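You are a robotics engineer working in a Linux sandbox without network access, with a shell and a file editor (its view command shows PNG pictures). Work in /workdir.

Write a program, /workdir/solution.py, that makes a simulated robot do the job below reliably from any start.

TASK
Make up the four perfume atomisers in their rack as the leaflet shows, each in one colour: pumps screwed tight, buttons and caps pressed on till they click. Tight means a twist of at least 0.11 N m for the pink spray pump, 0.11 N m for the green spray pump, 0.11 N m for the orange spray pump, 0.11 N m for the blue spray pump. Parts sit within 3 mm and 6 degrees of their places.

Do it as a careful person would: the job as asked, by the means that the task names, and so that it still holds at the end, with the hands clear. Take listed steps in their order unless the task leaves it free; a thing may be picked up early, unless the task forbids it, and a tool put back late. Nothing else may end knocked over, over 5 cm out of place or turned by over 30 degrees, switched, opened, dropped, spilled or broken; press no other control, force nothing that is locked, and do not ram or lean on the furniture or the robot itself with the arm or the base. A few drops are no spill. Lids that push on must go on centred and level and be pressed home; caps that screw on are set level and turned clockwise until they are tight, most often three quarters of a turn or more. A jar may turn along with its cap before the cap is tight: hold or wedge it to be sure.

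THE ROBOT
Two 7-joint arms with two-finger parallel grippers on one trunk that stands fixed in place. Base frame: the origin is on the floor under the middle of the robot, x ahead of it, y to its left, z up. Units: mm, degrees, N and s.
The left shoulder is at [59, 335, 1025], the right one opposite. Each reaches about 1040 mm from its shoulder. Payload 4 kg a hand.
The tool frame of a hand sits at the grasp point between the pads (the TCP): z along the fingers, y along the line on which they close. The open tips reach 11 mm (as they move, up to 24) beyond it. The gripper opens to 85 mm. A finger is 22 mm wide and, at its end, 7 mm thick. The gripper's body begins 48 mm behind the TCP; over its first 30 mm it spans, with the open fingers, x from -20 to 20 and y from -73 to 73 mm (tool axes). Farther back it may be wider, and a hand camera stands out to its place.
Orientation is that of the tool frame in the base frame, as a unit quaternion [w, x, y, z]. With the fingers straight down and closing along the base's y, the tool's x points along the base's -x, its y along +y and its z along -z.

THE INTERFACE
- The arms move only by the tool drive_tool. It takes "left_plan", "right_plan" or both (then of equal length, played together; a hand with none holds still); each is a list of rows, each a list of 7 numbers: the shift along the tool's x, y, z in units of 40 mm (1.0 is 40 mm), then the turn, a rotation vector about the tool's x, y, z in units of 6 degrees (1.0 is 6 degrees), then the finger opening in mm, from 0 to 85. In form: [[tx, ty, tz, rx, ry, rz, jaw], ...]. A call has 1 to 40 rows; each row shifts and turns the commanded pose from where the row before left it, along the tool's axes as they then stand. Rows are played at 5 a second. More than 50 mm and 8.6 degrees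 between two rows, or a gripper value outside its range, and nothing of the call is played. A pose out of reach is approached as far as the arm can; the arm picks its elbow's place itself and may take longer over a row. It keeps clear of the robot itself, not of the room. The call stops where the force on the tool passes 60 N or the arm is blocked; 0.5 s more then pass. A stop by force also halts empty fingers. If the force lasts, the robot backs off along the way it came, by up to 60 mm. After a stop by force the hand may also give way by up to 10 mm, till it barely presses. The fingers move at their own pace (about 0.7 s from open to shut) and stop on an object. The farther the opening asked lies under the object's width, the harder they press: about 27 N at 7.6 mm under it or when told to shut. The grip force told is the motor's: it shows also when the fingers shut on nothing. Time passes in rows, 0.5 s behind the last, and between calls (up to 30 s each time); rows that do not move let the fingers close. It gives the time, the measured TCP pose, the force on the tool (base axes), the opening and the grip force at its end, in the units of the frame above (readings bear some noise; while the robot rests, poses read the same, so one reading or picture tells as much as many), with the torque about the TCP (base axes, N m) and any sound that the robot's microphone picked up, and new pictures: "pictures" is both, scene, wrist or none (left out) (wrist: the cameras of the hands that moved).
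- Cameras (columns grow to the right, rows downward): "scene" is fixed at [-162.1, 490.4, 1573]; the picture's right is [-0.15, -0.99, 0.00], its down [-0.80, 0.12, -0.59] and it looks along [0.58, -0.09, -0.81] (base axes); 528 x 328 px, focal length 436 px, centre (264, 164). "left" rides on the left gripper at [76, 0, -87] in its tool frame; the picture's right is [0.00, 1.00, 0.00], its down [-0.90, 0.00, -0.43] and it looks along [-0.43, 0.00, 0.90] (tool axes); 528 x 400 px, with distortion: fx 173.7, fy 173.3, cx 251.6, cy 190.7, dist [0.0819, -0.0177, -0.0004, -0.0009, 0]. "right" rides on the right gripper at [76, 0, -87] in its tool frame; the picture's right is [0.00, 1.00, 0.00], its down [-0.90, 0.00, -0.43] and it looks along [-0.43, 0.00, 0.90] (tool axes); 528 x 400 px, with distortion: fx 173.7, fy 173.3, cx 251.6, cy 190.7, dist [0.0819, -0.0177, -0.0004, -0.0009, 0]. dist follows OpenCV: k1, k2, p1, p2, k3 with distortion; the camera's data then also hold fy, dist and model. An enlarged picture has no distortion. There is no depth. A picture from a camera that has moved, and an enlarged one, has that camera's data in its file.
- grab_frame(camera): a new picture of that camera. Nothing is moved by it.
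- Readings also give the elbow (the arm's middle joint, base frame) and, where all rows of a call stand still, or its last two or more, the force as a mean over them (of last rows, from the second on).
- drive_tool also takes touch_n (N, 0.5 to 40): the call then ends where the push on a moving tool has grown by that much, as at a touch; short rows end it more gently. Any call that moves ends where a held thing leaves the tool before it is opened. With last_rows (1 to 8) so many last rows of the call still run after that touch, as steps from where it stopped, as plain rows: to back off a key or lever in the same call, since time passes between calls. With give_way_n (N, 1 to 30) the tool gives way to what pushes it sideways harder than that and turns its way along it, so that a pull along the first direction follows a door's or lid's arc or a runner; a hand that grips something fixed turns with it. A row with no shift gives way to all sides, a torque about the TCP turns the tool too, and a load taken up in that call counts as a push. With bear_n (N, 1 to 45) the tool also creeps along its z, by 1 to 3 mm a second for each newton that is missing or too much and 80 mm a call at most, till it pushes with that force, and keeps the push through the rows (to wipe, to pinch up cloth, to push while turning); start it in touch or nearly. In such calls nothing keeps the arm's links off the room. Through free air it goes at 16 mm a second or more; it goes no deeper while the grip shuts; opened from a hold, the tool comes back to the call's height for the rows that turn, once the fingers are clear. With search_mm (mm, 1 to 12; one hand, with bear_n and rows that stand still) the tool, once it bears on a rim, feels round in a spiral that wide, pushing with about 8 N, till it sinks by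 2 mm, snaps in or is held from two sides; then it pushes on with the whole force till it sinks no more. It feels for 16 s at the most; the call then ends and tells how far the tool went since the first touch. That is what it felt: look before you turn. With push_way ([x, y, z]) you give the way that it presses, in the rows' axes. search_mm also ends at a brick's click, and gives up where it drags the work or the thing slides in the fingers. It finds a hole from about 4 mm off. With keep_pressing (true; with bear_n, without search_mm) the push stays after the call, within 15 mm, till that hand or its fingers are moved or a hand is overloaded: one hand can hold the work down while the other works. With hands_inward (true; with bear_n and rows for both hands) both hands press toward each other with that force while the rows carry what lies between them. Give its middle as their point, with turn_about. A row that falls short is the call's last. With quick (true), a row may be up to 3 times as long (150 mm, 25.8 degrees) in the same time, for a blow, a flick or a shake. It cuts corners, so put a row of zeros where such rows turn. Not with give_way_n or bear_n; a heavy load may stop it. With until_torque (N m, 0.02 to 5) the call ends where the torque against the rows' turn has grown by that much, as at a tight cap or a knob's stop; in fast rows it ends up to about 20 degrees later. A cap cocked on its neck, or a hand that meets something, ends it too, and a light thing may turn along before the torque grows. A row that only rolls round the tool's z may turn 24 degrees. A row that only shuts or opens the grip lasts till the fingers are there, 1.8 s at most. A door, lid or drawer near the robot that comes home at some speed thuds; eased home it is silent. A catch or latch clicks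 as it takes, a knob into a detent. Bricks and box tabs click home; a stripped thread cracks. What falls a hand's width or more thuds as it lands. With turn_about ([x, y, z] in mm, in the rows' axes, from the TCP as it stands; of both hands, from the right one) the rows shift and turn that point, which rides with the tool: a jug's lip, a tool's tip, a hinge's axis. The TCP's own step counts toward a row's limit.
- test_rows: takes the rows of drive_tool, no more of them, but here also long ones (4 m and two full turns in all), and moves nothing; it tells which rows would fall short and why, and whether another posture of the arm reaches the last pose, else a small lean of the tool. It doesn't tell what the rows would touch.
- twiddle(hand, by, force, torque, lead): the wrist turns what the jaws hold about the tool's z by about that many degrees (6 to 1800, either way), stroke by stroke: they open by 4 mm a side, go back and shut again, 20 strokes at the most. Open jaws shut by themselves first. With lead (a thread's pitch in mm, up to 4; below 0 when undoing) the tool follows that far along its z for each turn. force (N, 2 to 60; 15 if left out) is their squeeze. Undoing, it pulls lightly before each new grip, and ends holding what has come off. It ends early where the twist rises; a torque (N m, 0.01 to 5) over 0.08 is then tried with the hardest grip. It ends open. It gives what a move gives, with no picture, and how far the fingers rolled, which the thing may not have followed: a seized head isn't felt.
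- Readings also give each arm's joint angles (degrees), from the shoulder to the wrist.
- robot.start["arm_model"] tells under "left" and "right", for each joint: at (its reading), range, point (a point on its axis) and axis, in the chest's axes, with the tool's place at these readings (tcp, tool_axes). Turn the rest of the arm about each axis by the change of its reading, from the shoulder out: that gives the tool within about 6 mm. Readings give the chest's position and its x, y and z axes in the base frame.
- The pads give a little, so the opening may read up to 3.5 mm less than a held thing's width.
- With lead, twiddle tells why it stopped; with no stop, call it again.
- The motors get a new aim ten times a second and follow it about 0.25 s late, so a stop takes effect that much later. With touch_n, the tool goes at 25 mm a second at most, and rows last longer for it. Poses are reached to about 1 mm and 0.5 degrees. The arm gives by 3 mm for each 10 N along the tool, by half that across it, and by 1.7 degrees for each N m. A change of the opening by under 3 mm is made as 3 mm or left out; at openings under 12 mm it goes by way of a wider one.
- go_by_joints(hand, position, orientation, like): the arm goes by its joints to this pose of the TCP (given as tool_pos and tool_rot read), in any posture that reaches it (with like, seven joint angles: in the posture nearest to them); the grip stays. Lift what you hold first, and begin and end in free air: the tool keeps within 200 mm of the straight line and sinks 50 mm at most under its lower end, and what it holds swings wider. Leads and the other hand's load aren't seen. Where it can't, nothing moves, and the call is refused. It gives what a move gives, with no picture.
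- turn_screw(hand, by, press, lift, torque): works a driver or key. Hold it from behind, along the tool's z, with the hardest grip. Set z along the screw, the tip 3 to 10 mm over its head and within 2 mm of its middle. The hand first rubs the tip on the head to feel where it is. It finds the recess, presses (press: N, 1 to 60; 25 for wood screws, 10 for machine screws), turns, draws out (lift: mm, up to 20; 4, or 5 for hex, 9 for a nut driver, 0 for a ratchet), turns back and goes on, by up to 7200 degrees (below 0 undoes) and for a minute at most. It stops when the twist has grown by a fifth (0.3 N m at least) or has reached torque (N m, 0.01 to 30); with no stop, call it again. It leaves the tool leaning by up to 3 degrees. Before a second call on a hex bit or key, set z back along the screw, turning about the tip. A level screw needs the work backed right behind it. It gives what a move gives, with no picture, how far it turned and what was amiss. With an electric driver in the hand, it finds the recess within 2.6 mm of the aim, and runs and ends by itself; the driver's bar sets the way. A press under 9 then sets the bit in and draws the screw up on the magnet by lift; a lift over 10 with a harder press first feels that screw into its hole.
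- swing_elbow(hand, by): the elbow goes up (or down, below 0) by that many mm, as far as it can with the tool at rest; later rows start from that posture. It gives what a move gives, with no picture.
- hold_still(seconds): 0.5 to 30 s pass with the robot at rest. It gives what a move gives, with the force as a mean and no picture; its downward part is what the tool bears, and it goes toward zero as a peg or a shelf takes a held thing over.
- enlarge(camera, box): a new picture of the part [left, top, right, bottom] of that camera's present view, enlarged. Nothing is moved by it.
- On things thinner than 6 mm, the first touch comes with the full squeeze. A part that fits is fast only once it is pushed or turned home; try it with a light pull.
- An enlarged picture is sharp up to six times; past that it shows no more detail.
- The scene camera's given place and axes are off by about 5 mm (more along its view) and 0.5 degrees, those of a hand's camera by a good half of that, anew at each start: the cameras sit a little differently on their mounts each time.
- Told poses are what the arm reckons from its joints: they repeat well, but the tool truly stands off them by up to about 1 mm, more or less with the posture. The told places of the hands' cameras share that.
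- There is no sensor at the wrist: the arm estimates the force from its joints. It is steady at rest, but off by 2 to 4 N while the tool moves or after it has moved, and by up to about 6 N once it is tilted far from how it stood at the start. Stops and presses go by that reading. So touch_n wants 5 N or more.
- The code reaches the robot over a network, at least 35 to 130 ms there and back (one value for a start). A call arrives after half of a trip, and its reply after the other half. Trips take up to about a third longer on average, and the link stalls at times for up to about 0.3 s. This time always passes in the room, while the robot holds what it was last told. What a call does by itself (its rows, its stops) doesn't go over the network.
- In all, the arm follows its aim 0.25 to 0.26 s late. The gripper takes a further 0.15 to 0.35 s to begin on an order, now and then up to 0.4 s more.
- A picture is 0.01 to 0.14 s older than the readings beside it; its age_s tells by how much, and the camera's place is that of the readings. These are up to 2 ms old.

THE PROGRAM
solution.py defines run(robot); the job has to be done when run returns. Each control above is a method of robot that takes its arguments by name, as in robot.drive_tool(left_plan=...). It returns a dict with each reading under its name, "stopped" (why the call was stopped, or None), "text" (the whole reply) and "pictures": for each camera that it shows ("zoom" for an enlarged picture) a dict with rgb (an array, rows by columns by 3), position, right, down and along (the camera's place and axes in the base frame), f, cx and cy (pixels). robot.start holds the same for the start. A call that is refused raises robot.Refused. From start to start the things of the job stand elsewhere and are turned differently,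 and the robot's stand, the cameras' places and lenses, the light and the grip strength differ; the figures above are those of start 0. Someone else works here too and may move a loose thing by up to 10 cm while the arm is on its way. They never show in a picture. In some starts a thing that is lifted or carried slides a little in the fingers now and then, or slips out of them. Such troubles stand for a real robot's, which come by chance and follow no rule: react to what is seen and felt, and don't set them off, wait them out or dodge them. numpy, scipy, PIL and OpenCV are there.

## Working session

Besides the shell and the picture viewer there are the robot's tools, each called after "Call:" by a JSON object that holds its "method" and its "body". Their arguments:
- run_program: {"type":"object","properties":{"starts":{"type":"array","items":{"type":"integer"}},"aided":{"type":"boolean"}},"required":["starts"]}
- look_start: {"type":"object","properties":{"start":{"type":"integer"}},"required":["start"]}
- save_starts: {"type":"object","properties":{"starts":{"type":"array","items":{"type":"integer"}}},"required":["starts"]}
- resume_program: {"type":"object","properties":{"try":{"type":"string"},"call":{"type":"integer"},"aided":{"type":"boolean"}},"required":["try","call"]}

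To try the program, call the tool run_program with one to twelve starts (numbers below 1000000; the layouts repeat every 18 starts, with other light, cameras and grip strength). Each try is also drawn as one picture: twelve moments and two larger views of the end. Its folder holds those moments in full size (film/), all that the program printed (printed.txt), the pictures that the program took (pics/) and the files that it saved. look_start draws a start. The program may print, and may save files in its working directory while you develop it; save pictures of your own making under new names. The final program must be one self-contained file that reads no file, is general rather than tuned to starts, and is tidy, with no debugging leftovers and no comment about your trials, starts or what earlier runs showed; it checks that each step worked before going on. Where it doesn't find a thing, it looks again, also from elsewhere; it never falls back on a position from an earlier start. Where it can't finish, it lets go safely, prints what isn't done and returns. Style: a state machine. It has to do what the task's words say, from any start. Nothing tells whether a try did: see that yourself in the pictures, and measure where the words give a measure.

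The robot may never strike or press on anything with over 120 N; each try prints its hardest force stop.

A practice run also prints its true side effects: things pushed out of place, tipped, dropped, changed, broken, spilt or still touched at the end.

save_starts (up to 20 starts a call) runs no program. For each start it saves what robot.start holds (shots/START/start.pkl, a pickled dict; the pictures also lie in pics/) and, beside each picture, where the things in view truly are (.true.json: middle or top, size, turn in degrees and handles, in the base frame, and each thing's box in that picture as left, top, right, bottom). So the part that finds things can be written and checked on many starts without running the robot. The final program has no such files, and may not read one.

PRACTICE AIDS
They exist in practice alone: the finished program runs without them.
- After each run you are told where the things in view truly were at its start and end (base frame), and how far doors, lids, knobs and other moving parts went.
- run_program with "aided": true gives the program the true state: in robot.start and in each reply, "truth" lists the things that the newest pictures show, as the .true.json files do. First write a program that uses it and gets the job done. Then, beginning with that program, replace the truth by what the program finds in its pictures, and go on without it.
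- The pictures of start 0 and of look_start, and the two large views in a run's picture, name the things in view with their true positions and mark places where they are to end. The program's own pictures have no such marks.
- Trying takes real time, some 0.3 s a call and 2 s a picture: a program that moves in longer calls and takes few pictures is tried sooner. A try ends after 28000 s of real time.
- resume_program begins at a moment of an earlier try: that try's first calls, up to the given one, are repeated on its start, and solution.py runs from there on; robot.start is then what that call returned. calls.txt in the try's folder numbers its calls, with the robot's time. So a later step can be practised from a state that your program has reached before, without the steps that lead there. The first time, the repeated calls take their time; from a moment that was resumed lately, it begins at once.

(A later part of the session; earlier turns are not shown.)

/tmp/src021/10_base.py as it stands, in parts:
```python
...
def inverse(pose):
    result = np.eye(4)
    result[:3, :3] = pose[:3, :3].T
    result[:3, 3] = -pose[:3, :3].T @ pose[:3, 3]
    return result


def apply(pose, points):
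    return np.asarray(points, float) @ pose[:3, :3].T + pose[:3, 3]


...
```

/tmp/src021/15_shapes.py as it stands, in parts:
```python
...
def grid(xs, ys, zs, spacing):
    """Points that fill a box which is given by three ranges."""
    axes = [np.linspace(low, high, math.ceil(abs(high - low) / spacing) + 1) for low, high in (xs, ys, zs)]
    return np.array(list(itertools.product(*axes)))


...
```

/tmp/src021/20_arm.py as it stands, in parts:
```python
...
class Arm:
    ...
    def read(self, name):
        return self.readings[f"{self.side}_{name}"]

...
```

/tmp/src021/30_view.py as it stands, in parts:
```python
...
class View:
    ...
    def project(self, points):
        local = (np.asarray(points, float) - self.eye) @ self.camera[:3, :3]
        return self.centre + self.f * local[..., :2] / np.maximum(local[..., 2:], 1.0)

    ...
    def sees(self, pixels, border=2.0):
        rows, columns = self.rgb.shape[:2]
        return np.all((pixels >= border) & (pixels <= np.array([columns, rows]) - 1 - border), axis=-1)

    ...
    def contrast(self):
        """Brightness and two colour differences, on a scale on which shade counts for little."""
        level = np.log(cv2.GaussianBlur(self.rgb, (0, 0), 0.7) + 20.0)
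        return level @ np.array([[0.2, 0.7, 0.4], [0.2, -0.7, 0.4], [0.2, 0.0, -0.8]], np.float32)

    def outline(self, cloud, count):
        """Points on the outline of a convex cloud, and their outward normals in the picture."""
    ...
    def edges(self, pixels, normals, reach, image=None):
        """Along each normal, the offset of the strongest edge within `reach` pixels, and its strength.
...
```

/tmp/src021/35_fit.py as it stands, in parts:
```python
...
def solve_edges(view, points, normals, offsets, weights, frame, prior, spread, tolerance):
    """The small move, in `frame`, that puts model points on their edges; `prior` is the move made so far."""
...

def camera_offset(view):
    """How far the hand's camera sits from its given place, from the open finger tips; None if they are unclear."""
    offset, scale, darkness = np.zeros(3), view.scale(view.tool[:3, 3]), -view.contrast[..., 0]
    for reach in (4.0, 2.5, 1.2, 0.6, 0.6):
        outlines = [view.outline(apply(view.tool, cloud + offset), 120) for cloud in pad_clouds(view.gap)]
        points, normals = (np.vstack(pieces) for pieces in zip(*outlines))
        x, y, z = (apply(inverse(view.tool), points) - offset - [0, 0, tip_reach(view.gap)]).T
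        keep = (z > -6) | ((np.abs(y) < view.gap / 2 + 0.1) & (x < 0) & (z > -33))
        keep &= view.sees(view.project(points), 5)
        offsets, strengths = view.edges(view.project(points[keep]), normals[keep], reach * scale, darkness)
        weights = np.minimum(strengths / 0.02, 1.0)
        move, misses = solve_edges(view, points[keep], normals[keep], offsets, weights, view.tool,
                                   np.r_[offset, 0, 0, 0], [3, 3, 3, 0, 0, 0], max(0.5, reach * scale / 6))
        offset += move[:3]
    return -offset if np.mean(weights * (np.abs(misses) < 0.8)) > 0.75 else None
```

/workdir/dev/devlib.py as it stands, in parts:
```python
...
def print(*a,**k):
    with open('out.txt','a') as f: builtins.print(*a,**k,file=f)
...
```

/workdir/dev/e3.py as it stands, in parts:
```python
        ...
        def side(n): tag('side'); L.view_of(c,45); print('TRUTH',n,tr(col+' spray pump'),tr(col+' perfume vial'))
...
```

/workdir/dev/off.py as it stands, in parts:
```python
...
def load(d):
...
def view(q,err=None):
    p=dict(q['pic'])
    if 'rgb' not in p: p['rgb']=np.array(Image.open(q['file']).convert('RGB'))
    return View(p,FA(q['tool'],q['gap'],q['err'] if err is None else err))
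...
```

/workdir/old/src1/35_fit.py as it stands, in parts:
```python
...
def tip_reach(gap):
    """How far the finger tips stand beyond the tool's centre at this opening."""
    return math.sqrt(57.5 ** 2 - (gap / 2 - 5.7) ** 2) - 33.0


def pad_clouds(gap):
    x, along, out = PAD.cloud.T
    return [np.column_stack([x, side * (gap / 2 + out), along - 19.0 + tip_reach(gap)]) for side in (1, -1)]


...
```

```bash
cd /workdir && cat src/40_bench.py src/60_pilot.py src/65_plan.py
```

```text
# ---------------------------------------------------------------- the work board

USUAL_BOARD_HEIGHT = 758.0    # only the first guess; the rack's size in the pictures gives the true height
POCKETS = (-96.0, -32.0, 32.0, 96.0)
POCKET_Y, DOT_Y = 38.0, 7.0
TABLE = block(900, 600, -80, -18)
BOARD = block(365, 170, -18, 0)
RACK = Solid(135, 37.5, 5, 0, 28, y=30)
STAND = block(98, 13, 0, 45, x=260.5, y=20)
BATTENS = [block(81, 47, 0, 13, y=30), block(144, 22, 0, 13, y=30)]
LEAFLET = block(260, 100, -18, 270, y=308)
DOTS = [cylinder(7, RACK.top, RACK.top, x=x, y=DOT_Y) for x in POCKETS]
RIMS = [block(14.6, 14.6, RACK.top, RACK.top, x=x, y=POCKET_Y) for x in POCKETS]
FLOORS = [block(6, 6, 0, 10, x=x, y=POCKET_Y) for x in POCKETS]
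GROUNDS = (*FLOORS, STAND, RACK, BOARD, TABLE)    # what a part can rest on


class Bench:
    """The work board and what is on it. Its frame has x along the rack and y away from the robot."""

    def __init__(self, pose, colours=()):
        self.pose = pose
        self.colours = colours    # of the rack's dots, from left to right
        self.loose = []
        self.fitted = []

    def local(self, points):
        return apply(inverse(self.pose), points)

    def pocket(self, colour):
        """The pose of a colour's vial in its pocket."""
        floor = FLOORS[self.colours.index(colour)]
        return self.pose @ shift(floor.x, floor.y, floor.top)

    def atomiser(self, colour):
        """The parts of a colour that are in the rack."""
        return [part for part in self.fitted if part.colour == colour]

    def ground(self, point):
        local = self.local(point)
        return next((solid for solid in GROUNDS if solid.side_distance(local) < 0), TABLE)

    def height(self, ground):
        return self.pose[2, 3] + ground.top

    def under(self, point):
        return np.array([point[0], point[1], self.height(self.ground(point))])

    def covers(self, point):
        """Whether a point lies where a part could be."""
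        x, y, _ = self.local(point)
        return abs(x) < 620 and -290 < y < (195 if abs(x) < 280 else 290)

    def bodies(self, but=()):
        return [body for part in self.loose + self.fitted if part not in but for body in part.bodies]

    def obstacles(self, but=(), support=None):
        """The fixtures and the parts. Fingers may come close to a support, so that one counts as a little lower."""
        return self.bodies(but) + [(solid, lifted(self.pose, -6.0 * (solid is support)))
                                   for solid in (TABLE, BOARD, RACK, STAND, LEAFLET, *BATTENS)]

    def find(self, colour, kind):
        """The most trustworthy sighting of a loose part, or None."""
        sightings = [part for part in self.loose if part.colour == colour and part.kind is kind]
        return max(sightings, key=lambda part: part.score + 0.03 * part.detail, default=None)

    def note(self, part):
        """Keep a sighting in place of those that it overlaps, unless the same thing was seen better before."""
        near = [other for other in self.loose
                if apart(other.middle, part.middle) < 0.8 * (other.kind.radius + part.kind.radius)]
        if not any(other.colour == part.colour and other.detail > 1.5 * part.detail for other in near):
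            self.loose = [other for other in self.loose if other not in near] + [part]

    def forget(self, part):
        self.loose = [other for other in self.loose if other is not part]


def clearance(points, bodies, enough=20.0):
    """The least distance between some points and some bodies, up to `enough`."""
    low, high = points.min(axis=0) - enough, points.max(axis=0) + enough
    least = enough
    for solid, pose in bodies:
        corners = apply(pose, solid.corners)
        if (corners.max(axis=0) > low).all() and (corners.min(axis=0) < high).all():
            near = points[points[:, 2] < corners[:, 2].max() + enough]
            least = solid.distance((near - pose[:3, 3]) @ pose[:3, :3]).min(initial=least)
    return least


# ---------------------------------------------------------------- moving through free air

PARK_HEIGHT = 1000.0
NO_LOAD = np.zeros((0, 3))


class Pilot:
    """Takes one hand at a time through free air, clear of the bench and of the joints' limits."""

    def __init__(self, arms, bench):
        self.arms, self.bench = arms, bench
        self.out = list(arms)    # the arms that are not parked

    def other(self, arm):
        return next(other for other in self.arms if other is not arm)

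    def parked(self, arm, yaw=None):
        """The pose at which a hand is out of the other one's way and has room to turn."""
        direction = 0.6 * heading(self.bench.pose[:3, 1]) + math.copysign(14.0, arm.chain.shoulder[1])
        point = (arm.chain.shoulder + 430.0 * toward(direction)) * [1, 1, 0] + PARK_HEIGHT * UP
        return hand_pose(point, direction if yaw is None else yaw, 5.0)

    def slack(self, arm, *poses):
        """How far these poses lie within an arm's reach and off the other, parked hand."""
        spot = self.parked(self.other(arm))[:3, 3]
        return min(min(arm.chain.slack(pose), apart(arm.chain.wrist(pose), spot) - 220.0) for pose in poses)

    def arm_for(self, point):
        """The arm that is better placed for a point; the one at work has a head start."""
        return min(self.arms, key=lambda arm: max(apart(arm.chain.shoulder, point), 680.0) - 40.0 * (arm in self.out))

    def routes(self, start, end, shape, but=()):
        """Ways up, across and down between two poses, for a shape in the tool frame; the shorter turn comes first."""
        obstacles = self.bench.obstacles(but)
        vials_about = sum(part.kind is VIAL for part in self.bench.fitted) < len(POCKETS)
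        floor = self.bench.height(BOARD) + (VIAL.height if vials_about else CAP.height) + 10.0
        spin = wrap(hand_angles(end)[0] - hand_angles(start)[0])
        for way in [spin] + [spin - math.copysign(360.0, spin)] * int(abs(spin) > 30.0):
            for z in np.arange(min(start[2, 3], end[2, 3]), PARK_HEIGHT + 80.0, 12.0):
                first, last = (at_height(pose, max(z, pose[2, 3])) for pose in (start, end))
                across = [first] + between(first, last, 32.0, way)
                points = np.vstack([apply(pose, shape) for pose in across])
                if points[:, 2].min() > floor and clearance(points, obstacles) > 14.0:
                    yield between(start, first, 20.0) + across + [last] + between(last, end, 20.0)
                    break

    def approaches(self, arm, goal, shape):
        """Ways to a pose: straight on, or else by a new posture at the parking place (given first, or None)."""
        for route in self.routes(arm.aim, goal, shape):
            yield None, route
        turned = self.parked(arm, hand_angles(goal)[0])
        for route in itertools.islice(self.routes(turned, goal, shape), 1):
            for joints in arm.chain.postures(turned):
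                yield joints, route

    def travel(self, arm, goal, load=NO_LOAD, then=((),)):
        """Take a hand to a pose, in a posture from which one of the lists of poses in `then` can follow."""
        if self.other(arm) in self.out:
            self.park(self.other(arm))
        self.out = [arm]
        self.fly(arm, goal, load, then)

    def best_way(self, arm, goal, shape, then):
        """The margin to the joints' limits, the new posture if any, and the route of a good way to a pose."""
        best = 0.0, None, None
        for (joints, route), sequel in ((way, sequel) for way in self.approaches(arm, goal, shape) for sequel in then):
            margin = arm.chain.follow(arm.joints if joints is None else joints, route + list(sequel))[1]
            if margin > best[0] + 1.0:
                best = margin, joints, route
            if margin > 9.0:
                break
        return best

    def fly(self, arm, goal, load=NO_LOAD, then=((),)):
        shape = np.vstack([moving_hand(arm.gap, arm.jaw), load])
        _, joints, route = self.best_way(arm, goal, shape, then)
        if route is None:
            raise Setback(f"the {arm.side} arm has no way to {goal[:3, 3].round()}")
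        if joints is not None:
            self.withdraw(arm, shape)
            arm.swing(self.parked(arm, hand_angles(goal)[0]), joints)
        arm.move(route)

    def withdraw(self, arm, shape):
        """Take a hand to its parking place, turned whichever way is easiest."""
        ends = [self.parked(arm, hand_angles(arm.aim)[0] + angle) for angle in (0, 60, -60, 120, -120)]
        routes = [route for end in ends for route in self.routes(arm.aim, end, shape)]
        if not routes:
            raise Setback(f"the {arm.side} arm has no way back")
        easiest = max(routes, key=lambda route: min(arm.chain.follow(arm.joints, route)[1], 9.0) - 0.1 * len(route))
        stopped = arm.play(easiest)
        if stopped:
            raise Setback(f"the {arm.side} arm was stopped: {stopped}")

    def park(self, arm):
        self.fly(arm, self.parked(arm))
        self.out = [other for other in self.out if other is not arm]

    def vantage(self, arm, points, offset):
        """A hand pose whose camera sees points from this offset, or from somewhat farther; None if there is none."""
        middle = np.mean(points, axis=0)
        radial, now = heading(middle - arm.chain.shoulder), hand_angles(arm.aim)[0]
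        attitudes = sorted(itertools.product(radial + np.arange(-120, 121, 20), (-15, 0, 10, 20, 30, 42)),
                           key=lambda pair: abs(pair[0] - radial) + 0.8 * abs(wrap(pair[0] - now)) + abs(pair[1] - 18))
        obstacles, shape = self.bench.obstacles(), hand_cloud(OPEN)
        for extra, (yaw, lean) in itertools.product((0, 25, 50, 90), attitudes):
            pose = hand_pose([0, 0, 0], yaw, lean)
            pose = shift(*(middle + offset + extra * unit(offset) - (pose @ CAMERA)[:3, 3])) @ pose
            if (self.slack(arm, pose) > 20.0 and all(map(in_sight, apply(inverse(pose), points)))
                    and clearance(apply(pose, shape), obstacles) > 16.0):
                return pose
        return None

    def look_from(self, points, offset):
        """Bring a camera to about this offset from some points; returns its arm, or None if neither gets there."""
        first = self.arm_for(np.mean(points, axis=0))
        for arm in (first, self.other(first)):
            pose = self.vantage(arm, points, np.asarray(offset, float))
            if pose is not None:
                arm.jaw = OPEN
                self.travel(arm, pose)
                return arm
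        return None

    def over_plain_board(self, arm):
        """Hand poses at which the camera sees the finger tips against the front of the board, the handiest first."""
        yaw = heading(self.bench.pose[:3, 1])
        poses = [hand_pose(apply(self.bench.pose, [x, -60, 125]), yaw, 22.0) for x in range(-240, 241, 60)]
        return sorted((pose for pose in poses if self.slack(arm, pose) > 20.0),
                      key=lambda pose: apart(pose[:3, 3], arm.chain.shoulder))


def in_sight(point):
    """Whether a point in the tool frame shows in the hand's picture, well off the open fingers."""
    x, y, depth = apply(inverse(CAMERA), point)
    line = CAMERA[:3, 3] + np.arange(60.0, 170.0, 8.0)[:, None] * unit(point - CAMERA[:3, 3])
    return (abs(x) < 0.95 * depth and -0.8 * depth < y < 0.35 * depth
            and np.linalg.norm(line[:, None] - hand_cloud(OPEN), axis=2).min() > 20.0)


# ---------------------------------------------------------------- choosing grasps

LEANS = (-10, 0, 10, 20, 30, 40)
FLIPS = ((-35, 55), (-30, 60), (-15, 60), (55, -35), (50, -40), (60, -15))    # the leans at picking and at putting
STEP_BACK = 45.0    # how far a hand stands back so that its camera sees past what it holds


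@dataclass(eq=False)
class Transfer:
    """One trip of a part in a hand."""

    arm: Arm
    part: Part
    held: np.ndarray         # the part's pose in the tool frame
    put_lean: float
    width: float             # of the part between the pads
    opening: float
    cost: float
    goal: np.ndarray = None  # where the part is put
    final: bool = False      # whether that is in the rack

    @property
    def pick(self):
        return self.part.pose @ inverse(self.held)

    @property
    def put(self):
        return self.goal @ inverse(self.held)

    @property
    def hover(self):
        """The hand's pose before the pick, with its finger tips just over the part."""
        tips = apply(self.pick, np.vstack(pad_clouds(self.opening)))[:, 2].min()
        return lifted(self.pick, apply(self.part.pose, self.part.kind.cloud)[:, 2].max() + 8.0 - tips)

    @property
    def load(self):
        return apply(self.held, self.part.kind.cloud[::3])

    @property
    def outcome(self):
        """The part's pose when the hand stands at the origin, ready to put it."""
        return hand_pose([0, 0, 0], 0, self.put_lean) @ self.held


def by_its_ends(part, yaw):
    return abs(part.pose[:3, 2] @ toward(yaw + 90.0)) > 0.7


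def width_of(part, yaw):
    return part.kind.height if by_its_ends(part, yaw) else 2 * part.kind.radius


def hold_for(part, yaw, lean, put_lean, aside=0.0):
    """The part's pose in a hand whose pads stay above its underside at both leans; None if they would miss it."""
    kind, body, width = part.kind, part.kind.coloured[0], width_of(part, yaw)
    if by_its_ends(part, yaw):
        point = part.middle
        contact = point + np.arange(1.0 - kind.radius, kind.radius - 0.5, 0.5)[:, None] * toward(yaw)
    else:
        point = apply(part.pose, [0, 0, kind.height - kind.pinch if part.stance == INVERTED else kind.pinch])
        contact = apply(part.pose, np.arange(body.bottom + 1.0, body.top - 0.5, 0.5)[:, None] * UP)
    held = inverse(hand_pose(point + aside * toward(yaw), yaw, lean) @ shift(z=-PINCH)) @ part.pose
    for tilt in (lean, put_lean):
        hand = hand_pose([0, 0, 0], 0, tilt)
        lack = apply(hand @ held, body.cloud)[:, 2].min() + 2.2 - apply(hand, pad_clouds(width)[0])[:, 2].min()
        held = inverse(hand) @ lifted(hand @ held, -max(lack, 0.0))
    x, _, z = apply(held @ inverse(part.pose), contact).T
    covered = PAD.side_distance(np.column_stack([x, z + PAD.half_y - tip_reach(width)])) < -0.5
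    return held if 0.5 * covered.sum() >= 4.5 else None


def attitudes_for(part):
    """Yaws and pairs of leans with which a part is carried as it is, or brought a quarter turn nearer to upright."""
    level = [(lean, lean) for lean in LEANS]
    if part.stance == LYING:
        top = heading(part.pose[:3, 2])
        yaws = top + np.arange(0, 360, 90 if part.kind in (BUTTON, CAP) else 180)
        return ([(top + 180 * (put_lean < lean), lean, put_lean) for lean, put_lean in FLIPS]
                + [(yaw, *pair) for yaw in yaws for pair in level])
    yaws = heading(part.pose[:3, 0]) + np.array(part.kind.flats)
    return [(yaw, *pair) for yaw in yaws for pair in level + list(FLIPS) * (part.stance == INVERTED)]


def stood_back(pose, height):
    return shift(*(height * UP - STEP_BACK * toward(hand_angles(pose)[0]))) @ pose


class Planner:
    """Chooses how to take a part: into the rack if a hand can, or else to a handier place on the board."""

    def __init__(self, pilot, bench):
        self.pilot, self.bench = pilot, bench

    def plan(self, part, room):
        """The best trip for a part, with about this much room round the fingers where that can be had.

        Where it seems too tight for any, the fingers are let feel whether it is.
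        """
        for least_room in (1.0, -2.0):
            grasps = list(self.grasps(part, room, least_room))
            transfer = self.first_workable(self.into_rack(grasps)) or self.first_workable(self.onto_board(grasps))
            if transfer is not None:
                return transfer
        raise Setback("no hand can take it")

    def first_workable(self, transfers):
        """The cheapest of these transfers that an arm can carry out, or None."""
        tried = Counter()
        for transfer in sorted(transfers, key=lambda transfer: transfer.cost):
            if tried[id(transfer.held)] < 3 and tried.total() < 30 and self.can_put(transfer):
                tried[id(transfer.held)] += 1
                shape = moving_hand(transfer.arm.gap, transfer.opening)
                if self.pilot.best_way(transfer.arm, transfer.hover, shape, self.carries(transfer))[0] > 5.0:
                    return transfer
        return None

    def carries(self, transfer):
        """The ways from the hover before the pick to the put."""
        shape = np.vstack([hand_cloud(transfer.opening), transfer.load])
        return [between(transfer.hover, transfer.pick) + route
                for route in self.pilot.routes(transfer.pick, transfer.put, shape, [transfer.part])]

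    def strain(self, arm, *poses):
        """A cost for poses that lie near the end of an arm's reach or need a wrist turned far; None beyond it."""
        slack = self.pilot.slack(arm, *poses)
        offset = abs(wrap(hand_angles(poses[0])[0] - heading(arm.chain.wrist(poses[0]) - arm.chain.shoulder)))
        return None if slack < 8.0 else 0.5 * max(40.0 - slack, 0.0) + 0.03 * offset + 0.4 * max(offset - 140.0, 0.0)

    def grasps(self, part, room, least_room):
        obstacles = self.bench.obstacles([part], self.bench.ground(part.middle))
        rise = max(self.bench.height(BOARD) + 85.0 - apply(part.pose, part.kind.cloud)[:, 2].min(), 40.0)
        for yaw, lean, put_lean in attitudes_for(part):
            pinch = hand_pose(part.middle, yaw, lean) @ shift(z=-PINCH)
            if max(arm.chain.slack(pinch) for arm in self.pilot.arms) < 0.0:
                continue
            cost, held, opening = self.fingering(part, (yaw, lean, put_lean), obstacles, room, least_room)
            if held is None:
                continue
            if lean == put_lean:
                cost += 0.4 * abs(lean - 13) + 15 * (lean > 30) + 100 * (part.stance != UPRIGHT)
            else:
                cost += 90 - abs(put_lean - lean)
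            pick = part.pose @ inverse(held)
            for arm in self.pilot.arms:
                strain = self.strain(arm, pick, lifted(pick, rise))
                if strain is not None:
                    yield Transfer(arm, part, held, put_lean, width_of(part, yaw), opening,
                                   cost + strain + 4 * (arm not in self.pilot.out))

    @staticmethod
    def fingering(part, attitude, obstacles, room, least_room):
        """The cost, hold and opening with which the fingers best get round a part; the hold is None if they can't."""
        best = math.inf, None, None
        for aside in (0, 5, -5, 8, -8, 11, -11, 14, -14):
            held = hold_for(part, *attitude, aside) if best[0] > 2 * abs(aside) else None
            for play in () if held is None else (16, 9):
                opening = round(width_of(part, attitude[0])) + play
                free = clearance(apply(part.pose @ inverse(held), hand_cloud(opening)), obstacles)
                cost = 2 * abs(aside) + 16 - play + 6.0 * max(room - free, 0.0)
                if free > least_room and cost < best[0]:
                    best = cost, held, opening
                if free > room:
                    break
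        return best

    def put_as(self, grasp, goal, final, extra=0.0):
        """A list with the transfer of a grasp to a goal, or an empty one if that is out of reach."""
        put = goal @ inverse(grasp.held)
        above = stood_back(put, grasp.part.kind.overhead + 10.0) if final else lifted(put, 85.0)
        strain = self.strain(grasp.arm, put, above, lifted(put, 60.0))
        return [] if strain is None else [replace(grasp, goal=goal, final=final, cost=grasp.cost + strain + extra)]

    def into_rack(self, grasps):
        for grasp in grasps:
            part = grasp.part
            seat = self.bench.pocket(part.colour) @ shift(z=part.kind.seat)
            if part.kind is PUMP or part.stance == UPRIGHT and not part.kind.mark:
                if angle_between(grasp.outcome[:3, 2], UP) < 3.0:
                    radial = heading(seat[:3, 3] - grasp.arm.chain.shoulder)
                    for yaw in radial + np.arange(-60, 61, 20):
                        goal = shift(*seat[:3, 3]) @ turn("z", yaw + heading(grasp.outcome[:3, 0]))
                        yield from self.put_as(grasp, goal, True)
            elif part.stance == UPRIGHT and part.faced:
                yield from self.put_as(grasp, seat, True)

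    def free_spots(self, part):
        """Places on the board, with room all round, from which the part's trip into the rack is easy."""
        pocket = self.bench.pocket(part.colour)[:3, 3]
        finisher = min(self.pilot.arms, key=lambda arm: apart(arm.chain.shoulder, pocket))
        obstacles = [body for body in self.bench.obstacles([part]) if body[0] not in (BOARD, TABLE)]
        spots = []
        for point in apply(self.bench.pose, grid((-325, 325), (-130, 110), (0, 0), 22.0)):
            room = clearance((point + 8.0 * UP)[None], obstacles, 70.0)
            if room > 35.0:
                stretch = max(abs(apart(finisher.chain.shoulder, point) - 490.0) - 70.0, 0.0)
                spots.append((0.15 * stretch + 0.01 * apart(point, pocket) + 70.0 - room, point))
        chosen = []
        for cost, point in sorted(spots, key=lambda spot: spot[0]):
            if len(chosen) < 10 and all(apart(point, other) > 60.0 for _, other in chosen):
                chosen.append((cost, point))
        return chosen

    def onto_board(self, grasps):
        if not grasps or grasps[0].part.kind is PUMP:
            return
        part = grasps[0].part
        grasps = sorted(grasps, key=lambda grasp: grasp.cost)
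        grasps = grasps[:24] + grasps[24::8]
        for (spot_cost, point), grasp in itertools.product(self.free_spots(part), grasps):
            radial = heading(point - grasp.arm.chain.shoulder)
            if part.stance == UPRIGHT and part.faced:
                front = heading(self.bench.pose[:3, 0]) - heading(grasp.outcome[:3, 0])
                yaws = [(front + offset, 0.15 * abs(offset)) for offset in range(-120, 121, 30)]
            elif abs(grasp.outcome[2, 2]) < 0.5:
                radial -= heading(grasp.outcome[:3, 2])
                yaws = [(radial + offset, 0.2 * abs(abs(offset) - 90)) for offset in (60, -60, 90, -90, 120, -120)]
            else:
                hides_front = part.stance == UPRIGHT and bool(part.kind.mark)    # then it has to show other sides
                yaws = [(yaw, 0.5 * hides_front * max(90.0 - abs(wrap(yaw - hand_angles(grasp.pick)[0])), 0.0))
                        for yaw in radial + np.arange(-135, 136, 45)]
            for yaw, yaw_cost in yaws:
                goal = set_on(part.kind, turn("z", yaw) @ grasp.outcome, point)
                yield from self.put_as(grasp, goal, False, spot_cost + yaw_cost)

    def can_put(self, transfer):
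        part, chain = transfer.part, transfer.arm.chain
        obstacles = self.bench.obstacles([part] + self.bench.atomiser(part.colour) * transfer.final, BOARD)
        return (clearance(apply(transfer.put, hand_cloud(transfer.opening)), obstacles) > 3.0
                and chain.postures(transfer.pick) and chain.postures(transfer.put))

    def wrench(self, colour):
        """The arm, its pose in the middle of a stroke, and the stroke with which to screw a pump."""
        seat = self.bench.pocket(colour) @ shift(z=PUMP.seat)
        obstacles = self.bench.obstacles(self.bench.atomiser(colour))
        options = []
        for arm, lean, offset, stroke in itertools.product(self.pilot.arms, (6, 12, 20, 30), (0, -20, 20), (90, 60)):
            yaw = heading(seat[:3, 3] - arm.chain.shoulder) + offset
            middle = seat @ inverse(hold_for(Part(colour, PUMP, seat), yaw, lean, lean))
            poses = [turned_about(seat[:3, 3], angle, middle) for angle in np.linspace(-stroke / 2, stroke / 2, 7)]
            strain = self.strain(arm, middle, lifted(middle, 70.0), *poses)
            if strain is not None and all(clearance(apply(pose, hand_cloud(35)), obstacles) > 3.0 for pose in poses):
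                cost = strain + 0.4 * abs(lean - 10) + 90 - stroke + 4 * (arm not in self.pilot.out)
                options.append((cost, arm, middle, stroke))
        if not options:
            raise Setback(f"no hand can turn the {colour} pump")
        return min(options, key=lambda option: option[0])[1:]


def set_on(kind, pose, point):
    """A part's pose, shifted so that its middle is over a point and its underside at that point's height."""
    middle = apply(pose, [0, 0, kind.height / 2])
    return shift(*(point - [middle[0], middle[1], apply(pose, kind.coloured[0].cloud)[:, 2].min()])) @ pose
```

```bash
cd /workdir && python3 - <<'EOF'
import re
p='src/35_fit.py'; s=open(p).read()
i=s.index('def camera_offset(view):')
s=s[:i]+'''def fit_finger_tips(view, offset):
    """Move the open finger tips from an offset onto their edges; returns the offset and the share on an edge."""
    scale, darkness = view.scale(view.tool[:3, 3]), -view.contrast[..., 0]
    for reach in (4.0, 2.5, 1.2, 0.6, 0.6):
        outlines = [view.outline(apply(view.tool, cloud + offset), 120) for cloud in pad_clouds(view.gap)]
        points, normals = (np.vstack(pieces) for pieces in zip(*outlines))
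        x, y, z = (apply(inverse(view.tool), points) - offset - [0, 0, tip_reach(view.gap)]).T
        keep = (z > -6) | ((np.abs(y) < view.gap / 2 + 0.1) & (x < 0) & (z > -33))
        keep &= view.sees(view.project(points), 5)
        if keep.sum() < 12:
            return offset, 0.0
        offsets, strengths = view.edges(view.project(points[keep]), normals[keep], reach * scale, darkness)
        weights = np.minimum(strengths / 0.02, 1.0)
        move, misses = solve_edges(view, points[keep], normals[keep], offsets, weights, view.tool,
                                   np.r_[offset, 0, 0, 0], [5, 5, 5, 0, 0, 0], max(0.5, reach * scale / 6))
        offset = offset + move[:3]
    return offset, np.mean(weights * (np.abs(misses) < 0.8))


def camera_offset(view):
    """How far the hand's camera sits from its given place; None if the finger tips don't show clearly."""
    offset, support = max((fit_finger_tips(view, start) for start in grid((-4, 4), (-4, 4), (-8, 8), 4.0)),
                          key=lambda found: found[1])
    return -offset if support > 0.6 else None


'''
open(p,'w').write(s)
EOF
cat > dev/t7.py <<'EOF'
exec(open('/workdir/dev/off.py').read())
import time
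def one(d):
    L=load(os.path.basename(d)); out=[]
    for q in L:
        if q['tag'].startswith('calib'):
            v=view(q,np.zeros(3)); t=time.process_time()
            R=[fit_finger_tips(v,s) for s in grid((-4, 4), (-4, 4), (-8, 8), 4.0)]
            o,s=max(R,key=lambda r:r[1]); 
            wrong=[r[1] for r in R if np.linalg.norm(r[0]-o)>1.0]
            out.append((q['side'],o,s,max(wrong,default=0),sum(np.linalg.norm(r[0]-o)<0.5 for r in R),time.process_time()-t))
    return d,out
from multiprocessing import Pool
with Pool(2) as p: A=p.map(one,sorted(glob.glob('runs/01[68]_*')+glob.glob('runs/021_*')))
allo=[]
for d,out in A:
    for side in('left','right'):
        r=[x for x in out if x[0]==side]
        if r:
            O=np.array([x[1] for x in r]); allo.append(np.median(O,axis=0))
            if min(x[2] for x in r)<0.8 or np.ptp(O,axis=0).max()>0.4 or min(x[4] for x in r)<8 or max(x[3] for x in r)>0.55: print(d[5:],side[0],np.median(O,axis=0),'ptp %.1f'%np.ptp(O,axis=0).max(),'sup',' '.join('%.2f/%.2f/%d'%x[2:5] for x in r))
print(len(allo),np.mean(allo,axis=0),np.std(allo,axis=0),np.abs(allo).max(axis=0),r[0][5])
EOF
head -20 dev/off.py; time python3 dev/t7.py | cut -c1-200
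```

```text
import glob,os,pickle,sys,json,re
exec(''.join(open(f).read() for f in sorted(glob.glob('/workdir/src/*.py'))))
np.set_printoptions(precision=2,suppress=True,linewidth=200)
from PIL import Image,ImageDraw
class FA:
    def __init__(s,pose,gap,err): s.pose,s.gap,s.camera_error=pose,gap,np.array(err,float)
def load(d):
    L=pickle.load(open(f'/workdir/runs/{d}/log.pkl','rb'))
    if 'pic' not in L[0]:
        out=[]
        for q in L:
            if 'f' not in q or 'dist' in q: continue
            T=shift(*q['tp']);T[:3,:3]=q['tR']
            out.append(dict(pic=q,tag=q['tag'],side=q['side'],tool=T,gap=q['gap'],err=np.zeros(3),truth=q['truth'],i=len(out)+1))
        return out
    fs=sorted(glob.glob(f'/workdir/runs/{d}/pics/*_zoom.png'),key=lambda f:int(os.path.basename(f).split('_')[0]))
    for i,q in enumerate(L): q['i']=i+1; q['file']=fs[len(fs)-len(L)+i]
    return L
def view(q,err=None):
    p=dict(q['pic'])
016_start10 r [ 2.37 -0.58 -1.38] ptp 0.4 sup 0.88/0.48/37 0.82/0.44/31
016_start11 l [-1.09 -1.49  2.02] ptp 0.6 sup 0.83/0.60/34 0.96/0.44/2
016_start12 l [-0.2  -1.36 -0.68] ptp 0.5 sup 0.90/0.53/37 0.88/0.52/37
016_start12 r [ 5.52 -0.7  -0.3 ] ptp 0.3 sup 0.95/0.47/28 0.88/0.62/26
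016_start17 r [-1.49 -2.15 -1.35] ptp 0.4 sup 0.96/0.44/29 0.93/0.45/29
016_start4 l [ 0.04 -0.36  3.36] ptp 0.3 sup 0.93/0.57/34 0.93/0.71/29
016_start4 r [ 0.07  5.05 -3.16] ptp 0.5 sup 0.92/0.45/20 0.91/0.47/16
016_start7 l [1.44 2.75 2.59] ptp 0.3 sup 0.87/0.59/27 0.91/0.57/28
016_start7 r [ 3.2   1.85 -3.8 ] ptp 0.4 sup 0.84/0.62/35 0.80/0.48/31
016_start8 l [-0.34  0.25  3.12] ptp 0.3 sup 0.87/0.66/30 0.93/0.58/34
018_start20 l [ 4.61  1.46 -6.02] ptp 0.5 sup 0.87/0.48/26 0.93/0.50/20
018_start20 r [-1.13  1.27  3.  ] ptp 0.3 sup 0.95/0.64/34 0.98/0.66/28
018_start21 l [-0.4   0.5   0.34] ptp 0.6 sup 0.75/0.46/32 0.75/0.48/35 0.74/0.50/34 0.74/0.48/36 0.73/0.46/35 0.75/0.43/38 0.71/0.44/35 0.74/0.48/38 0.75/0.46/38
018_start23 l [2.12 0.27 2.39] ptp 0.2 sup 0.97/0.57/39 0.85/0.60/33
018_start23 r [ 0.72 -0.44 -6.14] ptp 0.1 sup 0.79/0.52/40 0.93/0.64/38
018_start27 l [2.32 2.05 0.16] ptp 0.4 sup 0.82/0.60/29 0.79/0.54/28
018_start29 r [ 0.64 -0.34 -1.13] ptp 0.3 sup 0.81/0.64/39 0.85/0.47/36
018_start31 r [ 1.04 -0.08 -5.39] ptp 0.5 sup 0.93/0.47/38 0.84/0.47/27
018_start32 r [ 0.56 -1.22 -0.67] ptp 0.2 sup 0.91/0.57/30 0.95/0.52/37
018_start33 r [0.56 1.03 1.65] ptp 1.1 sup 0.76/0.60/36 0.84/0.55/2 0.84/0.56/1 0.70/0.62/37 0.87/0.54/31
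018_start34 l [-2.09  2.97  4.25] ptp 0.5 sup 0.91/0.58/27 0.91/0.61/26
018_start35 l [ 0.38 -4.18 -8.96] ptp 0.0 sup 0.78/0.46/12
018_start35 r [-1.84  1.1  -1.99] ptp 0.3 sup 0.96/0.53/36 0.98/0.55/32
021_start22 r [-1.2   1.3  -5.34] ptp 0.3 sup 0.79/0.48/36 0.77/0.43/38
021_start24 r [-0.88  5.66  3.78] ptp 0.7 sup 0.88/0.55/17 0.91/0.53/1 0.84/0.64/15 0.79/0.45/17 0.87/0.56/17 0.88/0.69/16 0.73/0.71/14
021_start25 l [ 4.31 -1.13 -4.74] ptp 0.9 sup 0.82/0.52/29 0.87/0.50/31
021_start26 l [ 2.19 -1.27  0.12] ptp 0.2 sup 0.87/0.59/29 0.86/0.57/31
021_start28 l [ 0.65 -0.78 -3.93] ptp 0.0 sup 0.79/0.51/37
021_start30 l [ 3.98  1.82 -2.63] ptp 0.4 sup 0.93/0.54/26 0.80/0.48/26
021_start36 l [ 2.82  1.23 -1.19] ptp 0.2 sup 0.78/0.58/31 0.82/0.50/30
021_start47 r [ 1.64  1.87 -6.56] ptp 0.5 sup 0.92/0.47/31 0.85/0.42/31
021_start50 l [-0.29 -0.19 -4.68] ptp 0.4 sup 0.76/0.50/36 0.78/0.44/31 0.76/0.47/27
021_start51 l [ 0.45 -0.39 -0.98] ptp 0.2 sup 0.79/0.50/32 0.81/0.44/35
021_start52 l [0.78 1.01 0.71] ptp 0.4 sup 0.88/0.72/36 0.92/0.75/37
56 [ 0.49  0.37 -1.53] [1.98 1.8  3.3 ] [5.52 5.66 8.96] 0.3174808079999991
real	0m21.487s
user	0m37.622s
sys	0m0.317s
```

```bash
cd /workdir && cat dev/mockall.sh && cat dev/mock.py | head -150
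```

```text
cd /workdir; (python3 dev/mock.py 0 1 2 3 4 5 6 7 8 > /tmp/m1.txt 2>&1 &  python3 dev/mock.py 9 10 11 12 13 14 15 16 17 > /tmp/m2.txt 2>&1; wait); cat /tmp/m1.txt /tmp/m2.txt | grep -v "^  " | uniq -c | grep -v "All four" | sed 's/array([^)]*)//'
exec(open('/workdir/dev/off.py').read())
import time,traceback,copy
from collections import Counter
VERB=int(os.environ.get('V',0))
def world(s):
    T={}
    for c in ['scene','left','right']:
        for t in json.load(open(f'/workdir/shots/{s}/pics/000_{c}.true.json'))['things']: T[t['name']]=t
    B=true_board(T); W=[]
    extra={(11,'green',BUTTON):(781,-73),(11,'pink',BUTTON):(785,-117)}
    for k in KINDS:
        for c in COLOURS:
            n=[n for n in T if n.startswith(c) and n.endswith(k.name)]
            if not n:
                xy=extra.get((s,c,k),tuple(apply(B,[-240,-20,0])[:2])); W.append(Part(c,k,resting(k,0,[*xy,758],30),detail=5)); continue
            t=T[n[0]]; z=t['foot_top_z'][0]+(40 if k is PUMP else 0)
            W.append(Part(c,k,resting(k,t['tilt'],[*t['centre'][:2],round(z)],t['yaw']),detail=5))
    return B,W
class Ref(Exception): pass
class Robot:
    Refused=Ref
    def __init__(s,n):
        s.start=pickle.load(open(f'/workdir/shots/{n}/start.pkl','rb')); s.B,s.W=world(n); s.t=0; s.st=Counter()
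        s.ch={a:Chain(s.start['arm_model'][a],np.array(s.start['chest position'])) for a in('left','right')}
        s.q={a:np.array(s.start[a+'_joint angles']) for a in s.ch}; s.gap={a:85. for a in s.ch}
        s.P={}
        for a in s.ch:
            w,x,y,z=s.start[a+'_tool_rot']; P=shift(*s.start[a+'_tool_pos']); P[:3,:3]=Rotation.from_quat([x,y,z,w]).as_matrix(); s.P[a]=P
        s.held=None; s.minm=99; s.minc=99; s.turn=0
    def reply(s,stopped=None,text=''):
        r=dict(stopped=stopped,text=text,pictures={'zoom':None})
        for a in s.ch:
            x,y,z,w=Rotation.from_matrix(s.P[a][:3,:3]).as_quat()
            r.update({a+'_tool_pos':s.P[a][:3,3].copy(),a+'_tool_rot':[w,x,y,z],a+'_joint angles':s.q[a].copy(),a+'_finger_gap':s.gap[a]})
        return r
    def drive_tool(s,left_plan=None,right_plan=None,**o):
        a='left' if left_plan else 'right'; rows=left_plan or right_plan; s.t+=.7+.2*len(rows)
        if 'until_torque' in o:
            s.turn+=1
            return s.reply('torque')
        for r in rows:
            m=np.array(r[:6])*ROW_UNITS
            if np.linalg.norm(m[:3])>50 or np.linalg.norm(m[3:])>8.6: raise Ref(f'row {m}')
            s.P[a]=s.P[a]@twist(m); s.q[a],mg=s.ch[a].follow(s.q[a],[s.P[a]])
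            if mg<s.minm: s.minm=mg; s.whereM=(STATE[0],a,s.q[a].round())
            if s.held and s.held[0]==a: s.held[1].pose=s.P[a]@s.held[2]
            c=apply(s.P[a],[0,0,PINCH]); near=[p for p in s.W if p.kind.coloured[0].distance(apply(inverse(p.pose),c))<8]
            if r[6]<s.gap[a] and near and r[6]<2*near[0].kind.radius and not s.held:
                p=min(near,key=lambda p:(-KINDS.index(p.kind))); s.gap[a]=width_of(p,hand_angles(s.P[a])[0]); s.held=(a,p,inverse(s.P[a])@p.pose)
            elif not(s.held and s.held[0]==a) or r[6]>s.gap[a]:
                if s.held and s.held[0]==a:
                    p=s.held[1]; s.held=None
                    if p.stance==0: p.pose=shift(*p.pose[:3,3])@turn('z',heading(p.pose[:3,0]))
                s.gap[a]=r[6]
            bodies=[b for p in s.W if not(s.held and p is s.held[1]) for b in p.bodies]+[(x,s.B) for x in(RACK,LEAFLET,*BATTENS)]
            cl=clearance(apply(s.P[a],hand_cloud(round(s.gap[a]))),bodies)
            if s.held and s.held[0]==a:
                h=s.held[1]; cl=min(cl,clearance(apply(h.pose,h.kind.cloud[::2]),[b for p in s.W if p.colour!=h.colour for b in p.bodies]))
            if cl<s.minc: s.minc=cl; s.whereC=(STATE[0],a)
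        return s.reply(text='heard: snap' if 'bear_n' in o else '')
    def hold_still(s,seconds): s.t+=seconds; return s.reply()
    def enlarge(s,**k): s.t+=.2; s.st['pic']+=1; return s.reply()
    def go_by_joints(s,hand,position,orientation,like):
        w,x,y,z=orientation; P=shift(*position); P[:3,:3]=Rotation.from_quat([x,y,z,w]).as_matrix()
        s.P[hand]=P; s.q[hand]=s.ch[hand].follow(like,[P,P])[0]; s.t+=8; s.st['swing'+('H' if s.held else '')]+=1
        if s.held: s.held[1].pose=P@s.held[2]
        return s.reply()
class View:
    def __init__(s,p,arm=None):
        if arm: s.tool=arm.pose; s.eye=(arm.pose@CAMERA)[:3,3]
R=None; STATE=['']
def truep(part): return next(p for p in R.W if p.colour==part.colour and p.kind is part.kind)
def camera_offset(v): return np.zeros(3)
def guess_racks(v): return [(6,R.B)]
def slide_onto_edges(v,s,pose,*a): return pose
def fit(v,s,pose,*a,**k): return pose,1
def dot_colours(v,p): return list(COLOURS)
def colour_share(v,p): return 1
def contour(*a): return np.zeros((40,3)),None
def points_backward(v,p): return False
def locate_stack(v,parts,b): return np.eye(4),1
def seen_in_hand(v,k,h): return h
def take_in(v,b):
    for p in R.W:
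        if not any(f.colour==p.colour and f.kind is p.kind for f in b.fitted+b.loose):
            q=replace(p)
            if p.stance==0 and p.kind.mark: q.pose=p.pose@turn('z',90*(hash(p.colour)%4))
            b.loose.append(q)
def find_mark(v,p,turns):
    d=wrap(heading(truep(p).pose[:3,0])-heading(p.pose[:3,0]))
    return d if turns and min(abs(wrap(d-t)) for t in turns)<5 else None
def wrapstate(n):
    f=getattr(Job,n)
    def g(self):
        STATE[0]=f'{n} {self.step.colour} {self.step.kind.name}'; t=R.t; c=time.time()
        try: return f(self)
        finally:
            R.st[n]+=1; TT[n]+=R.t-t
            if VERB>1 or VERB and n=='pick' and self.transfer:
                x=self.transfer
                print('  ',STATE[0],round(R.t-t),f'cpu{time.time()-c:.1f}',x and n=='pick' and (x.arm.side,x.final,np.round(hand_angles(x.pick)),np.round(hand_angles(x.put)),x.opening,round(x.cost),self.bench.local(x.goal[:3,3]).round()))
    setattr(Job,n,g)
for st in State: wrapstate(st.name.lower())
if __name__=='__main__':
  for n in map(int,sys.argv[1:]):
    R=Robot(n); TT=Counter(); c=time.time()
    if os.environ.get('MESS'):
        rng=np.random.default_rng(n+int(os.environ['MESS'])*100); b=Bench(R.B)
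        for p in [R.W[i] for i in rng.permutation(16)[:6]]:
            for _ in range(200):
                pt=b.under(p.middle+rng.uniform(30,100)*toward(rng.uniform(0,360)))
                st=90 if p.kind is PUMP else rng.choice([0,0,90] if p.kind is VIAL else [0,90,180])
                pose=resting(p.kind,st,pt,rng.uniform(0,360)); cl=apply(pose,p.kind.cloud)
                if all(b.ground(x) is BOARD for x in cl[::9]) and clearance(cl,[x for o in R.W if o is not p for x in o.bodies]+[(x,R.B) for x in(RACK,STAND,*BATTENS)])>12: p.pose=pose; break
    try: run(R)
    except Exception: traceback.print_exc()
    print(n,'t',round(R.t),'cpu',round(time.time()-c),'margin',round(R.minm,1),R.whereM,'clear',round(R.minc,1),R.whereC,{k:v for k,v in R.st.items() if k in('swing','swingH','set_down','pic','recover','survey')})
    if VERB: print({k:round(v) for k,v in TT.items()})
```

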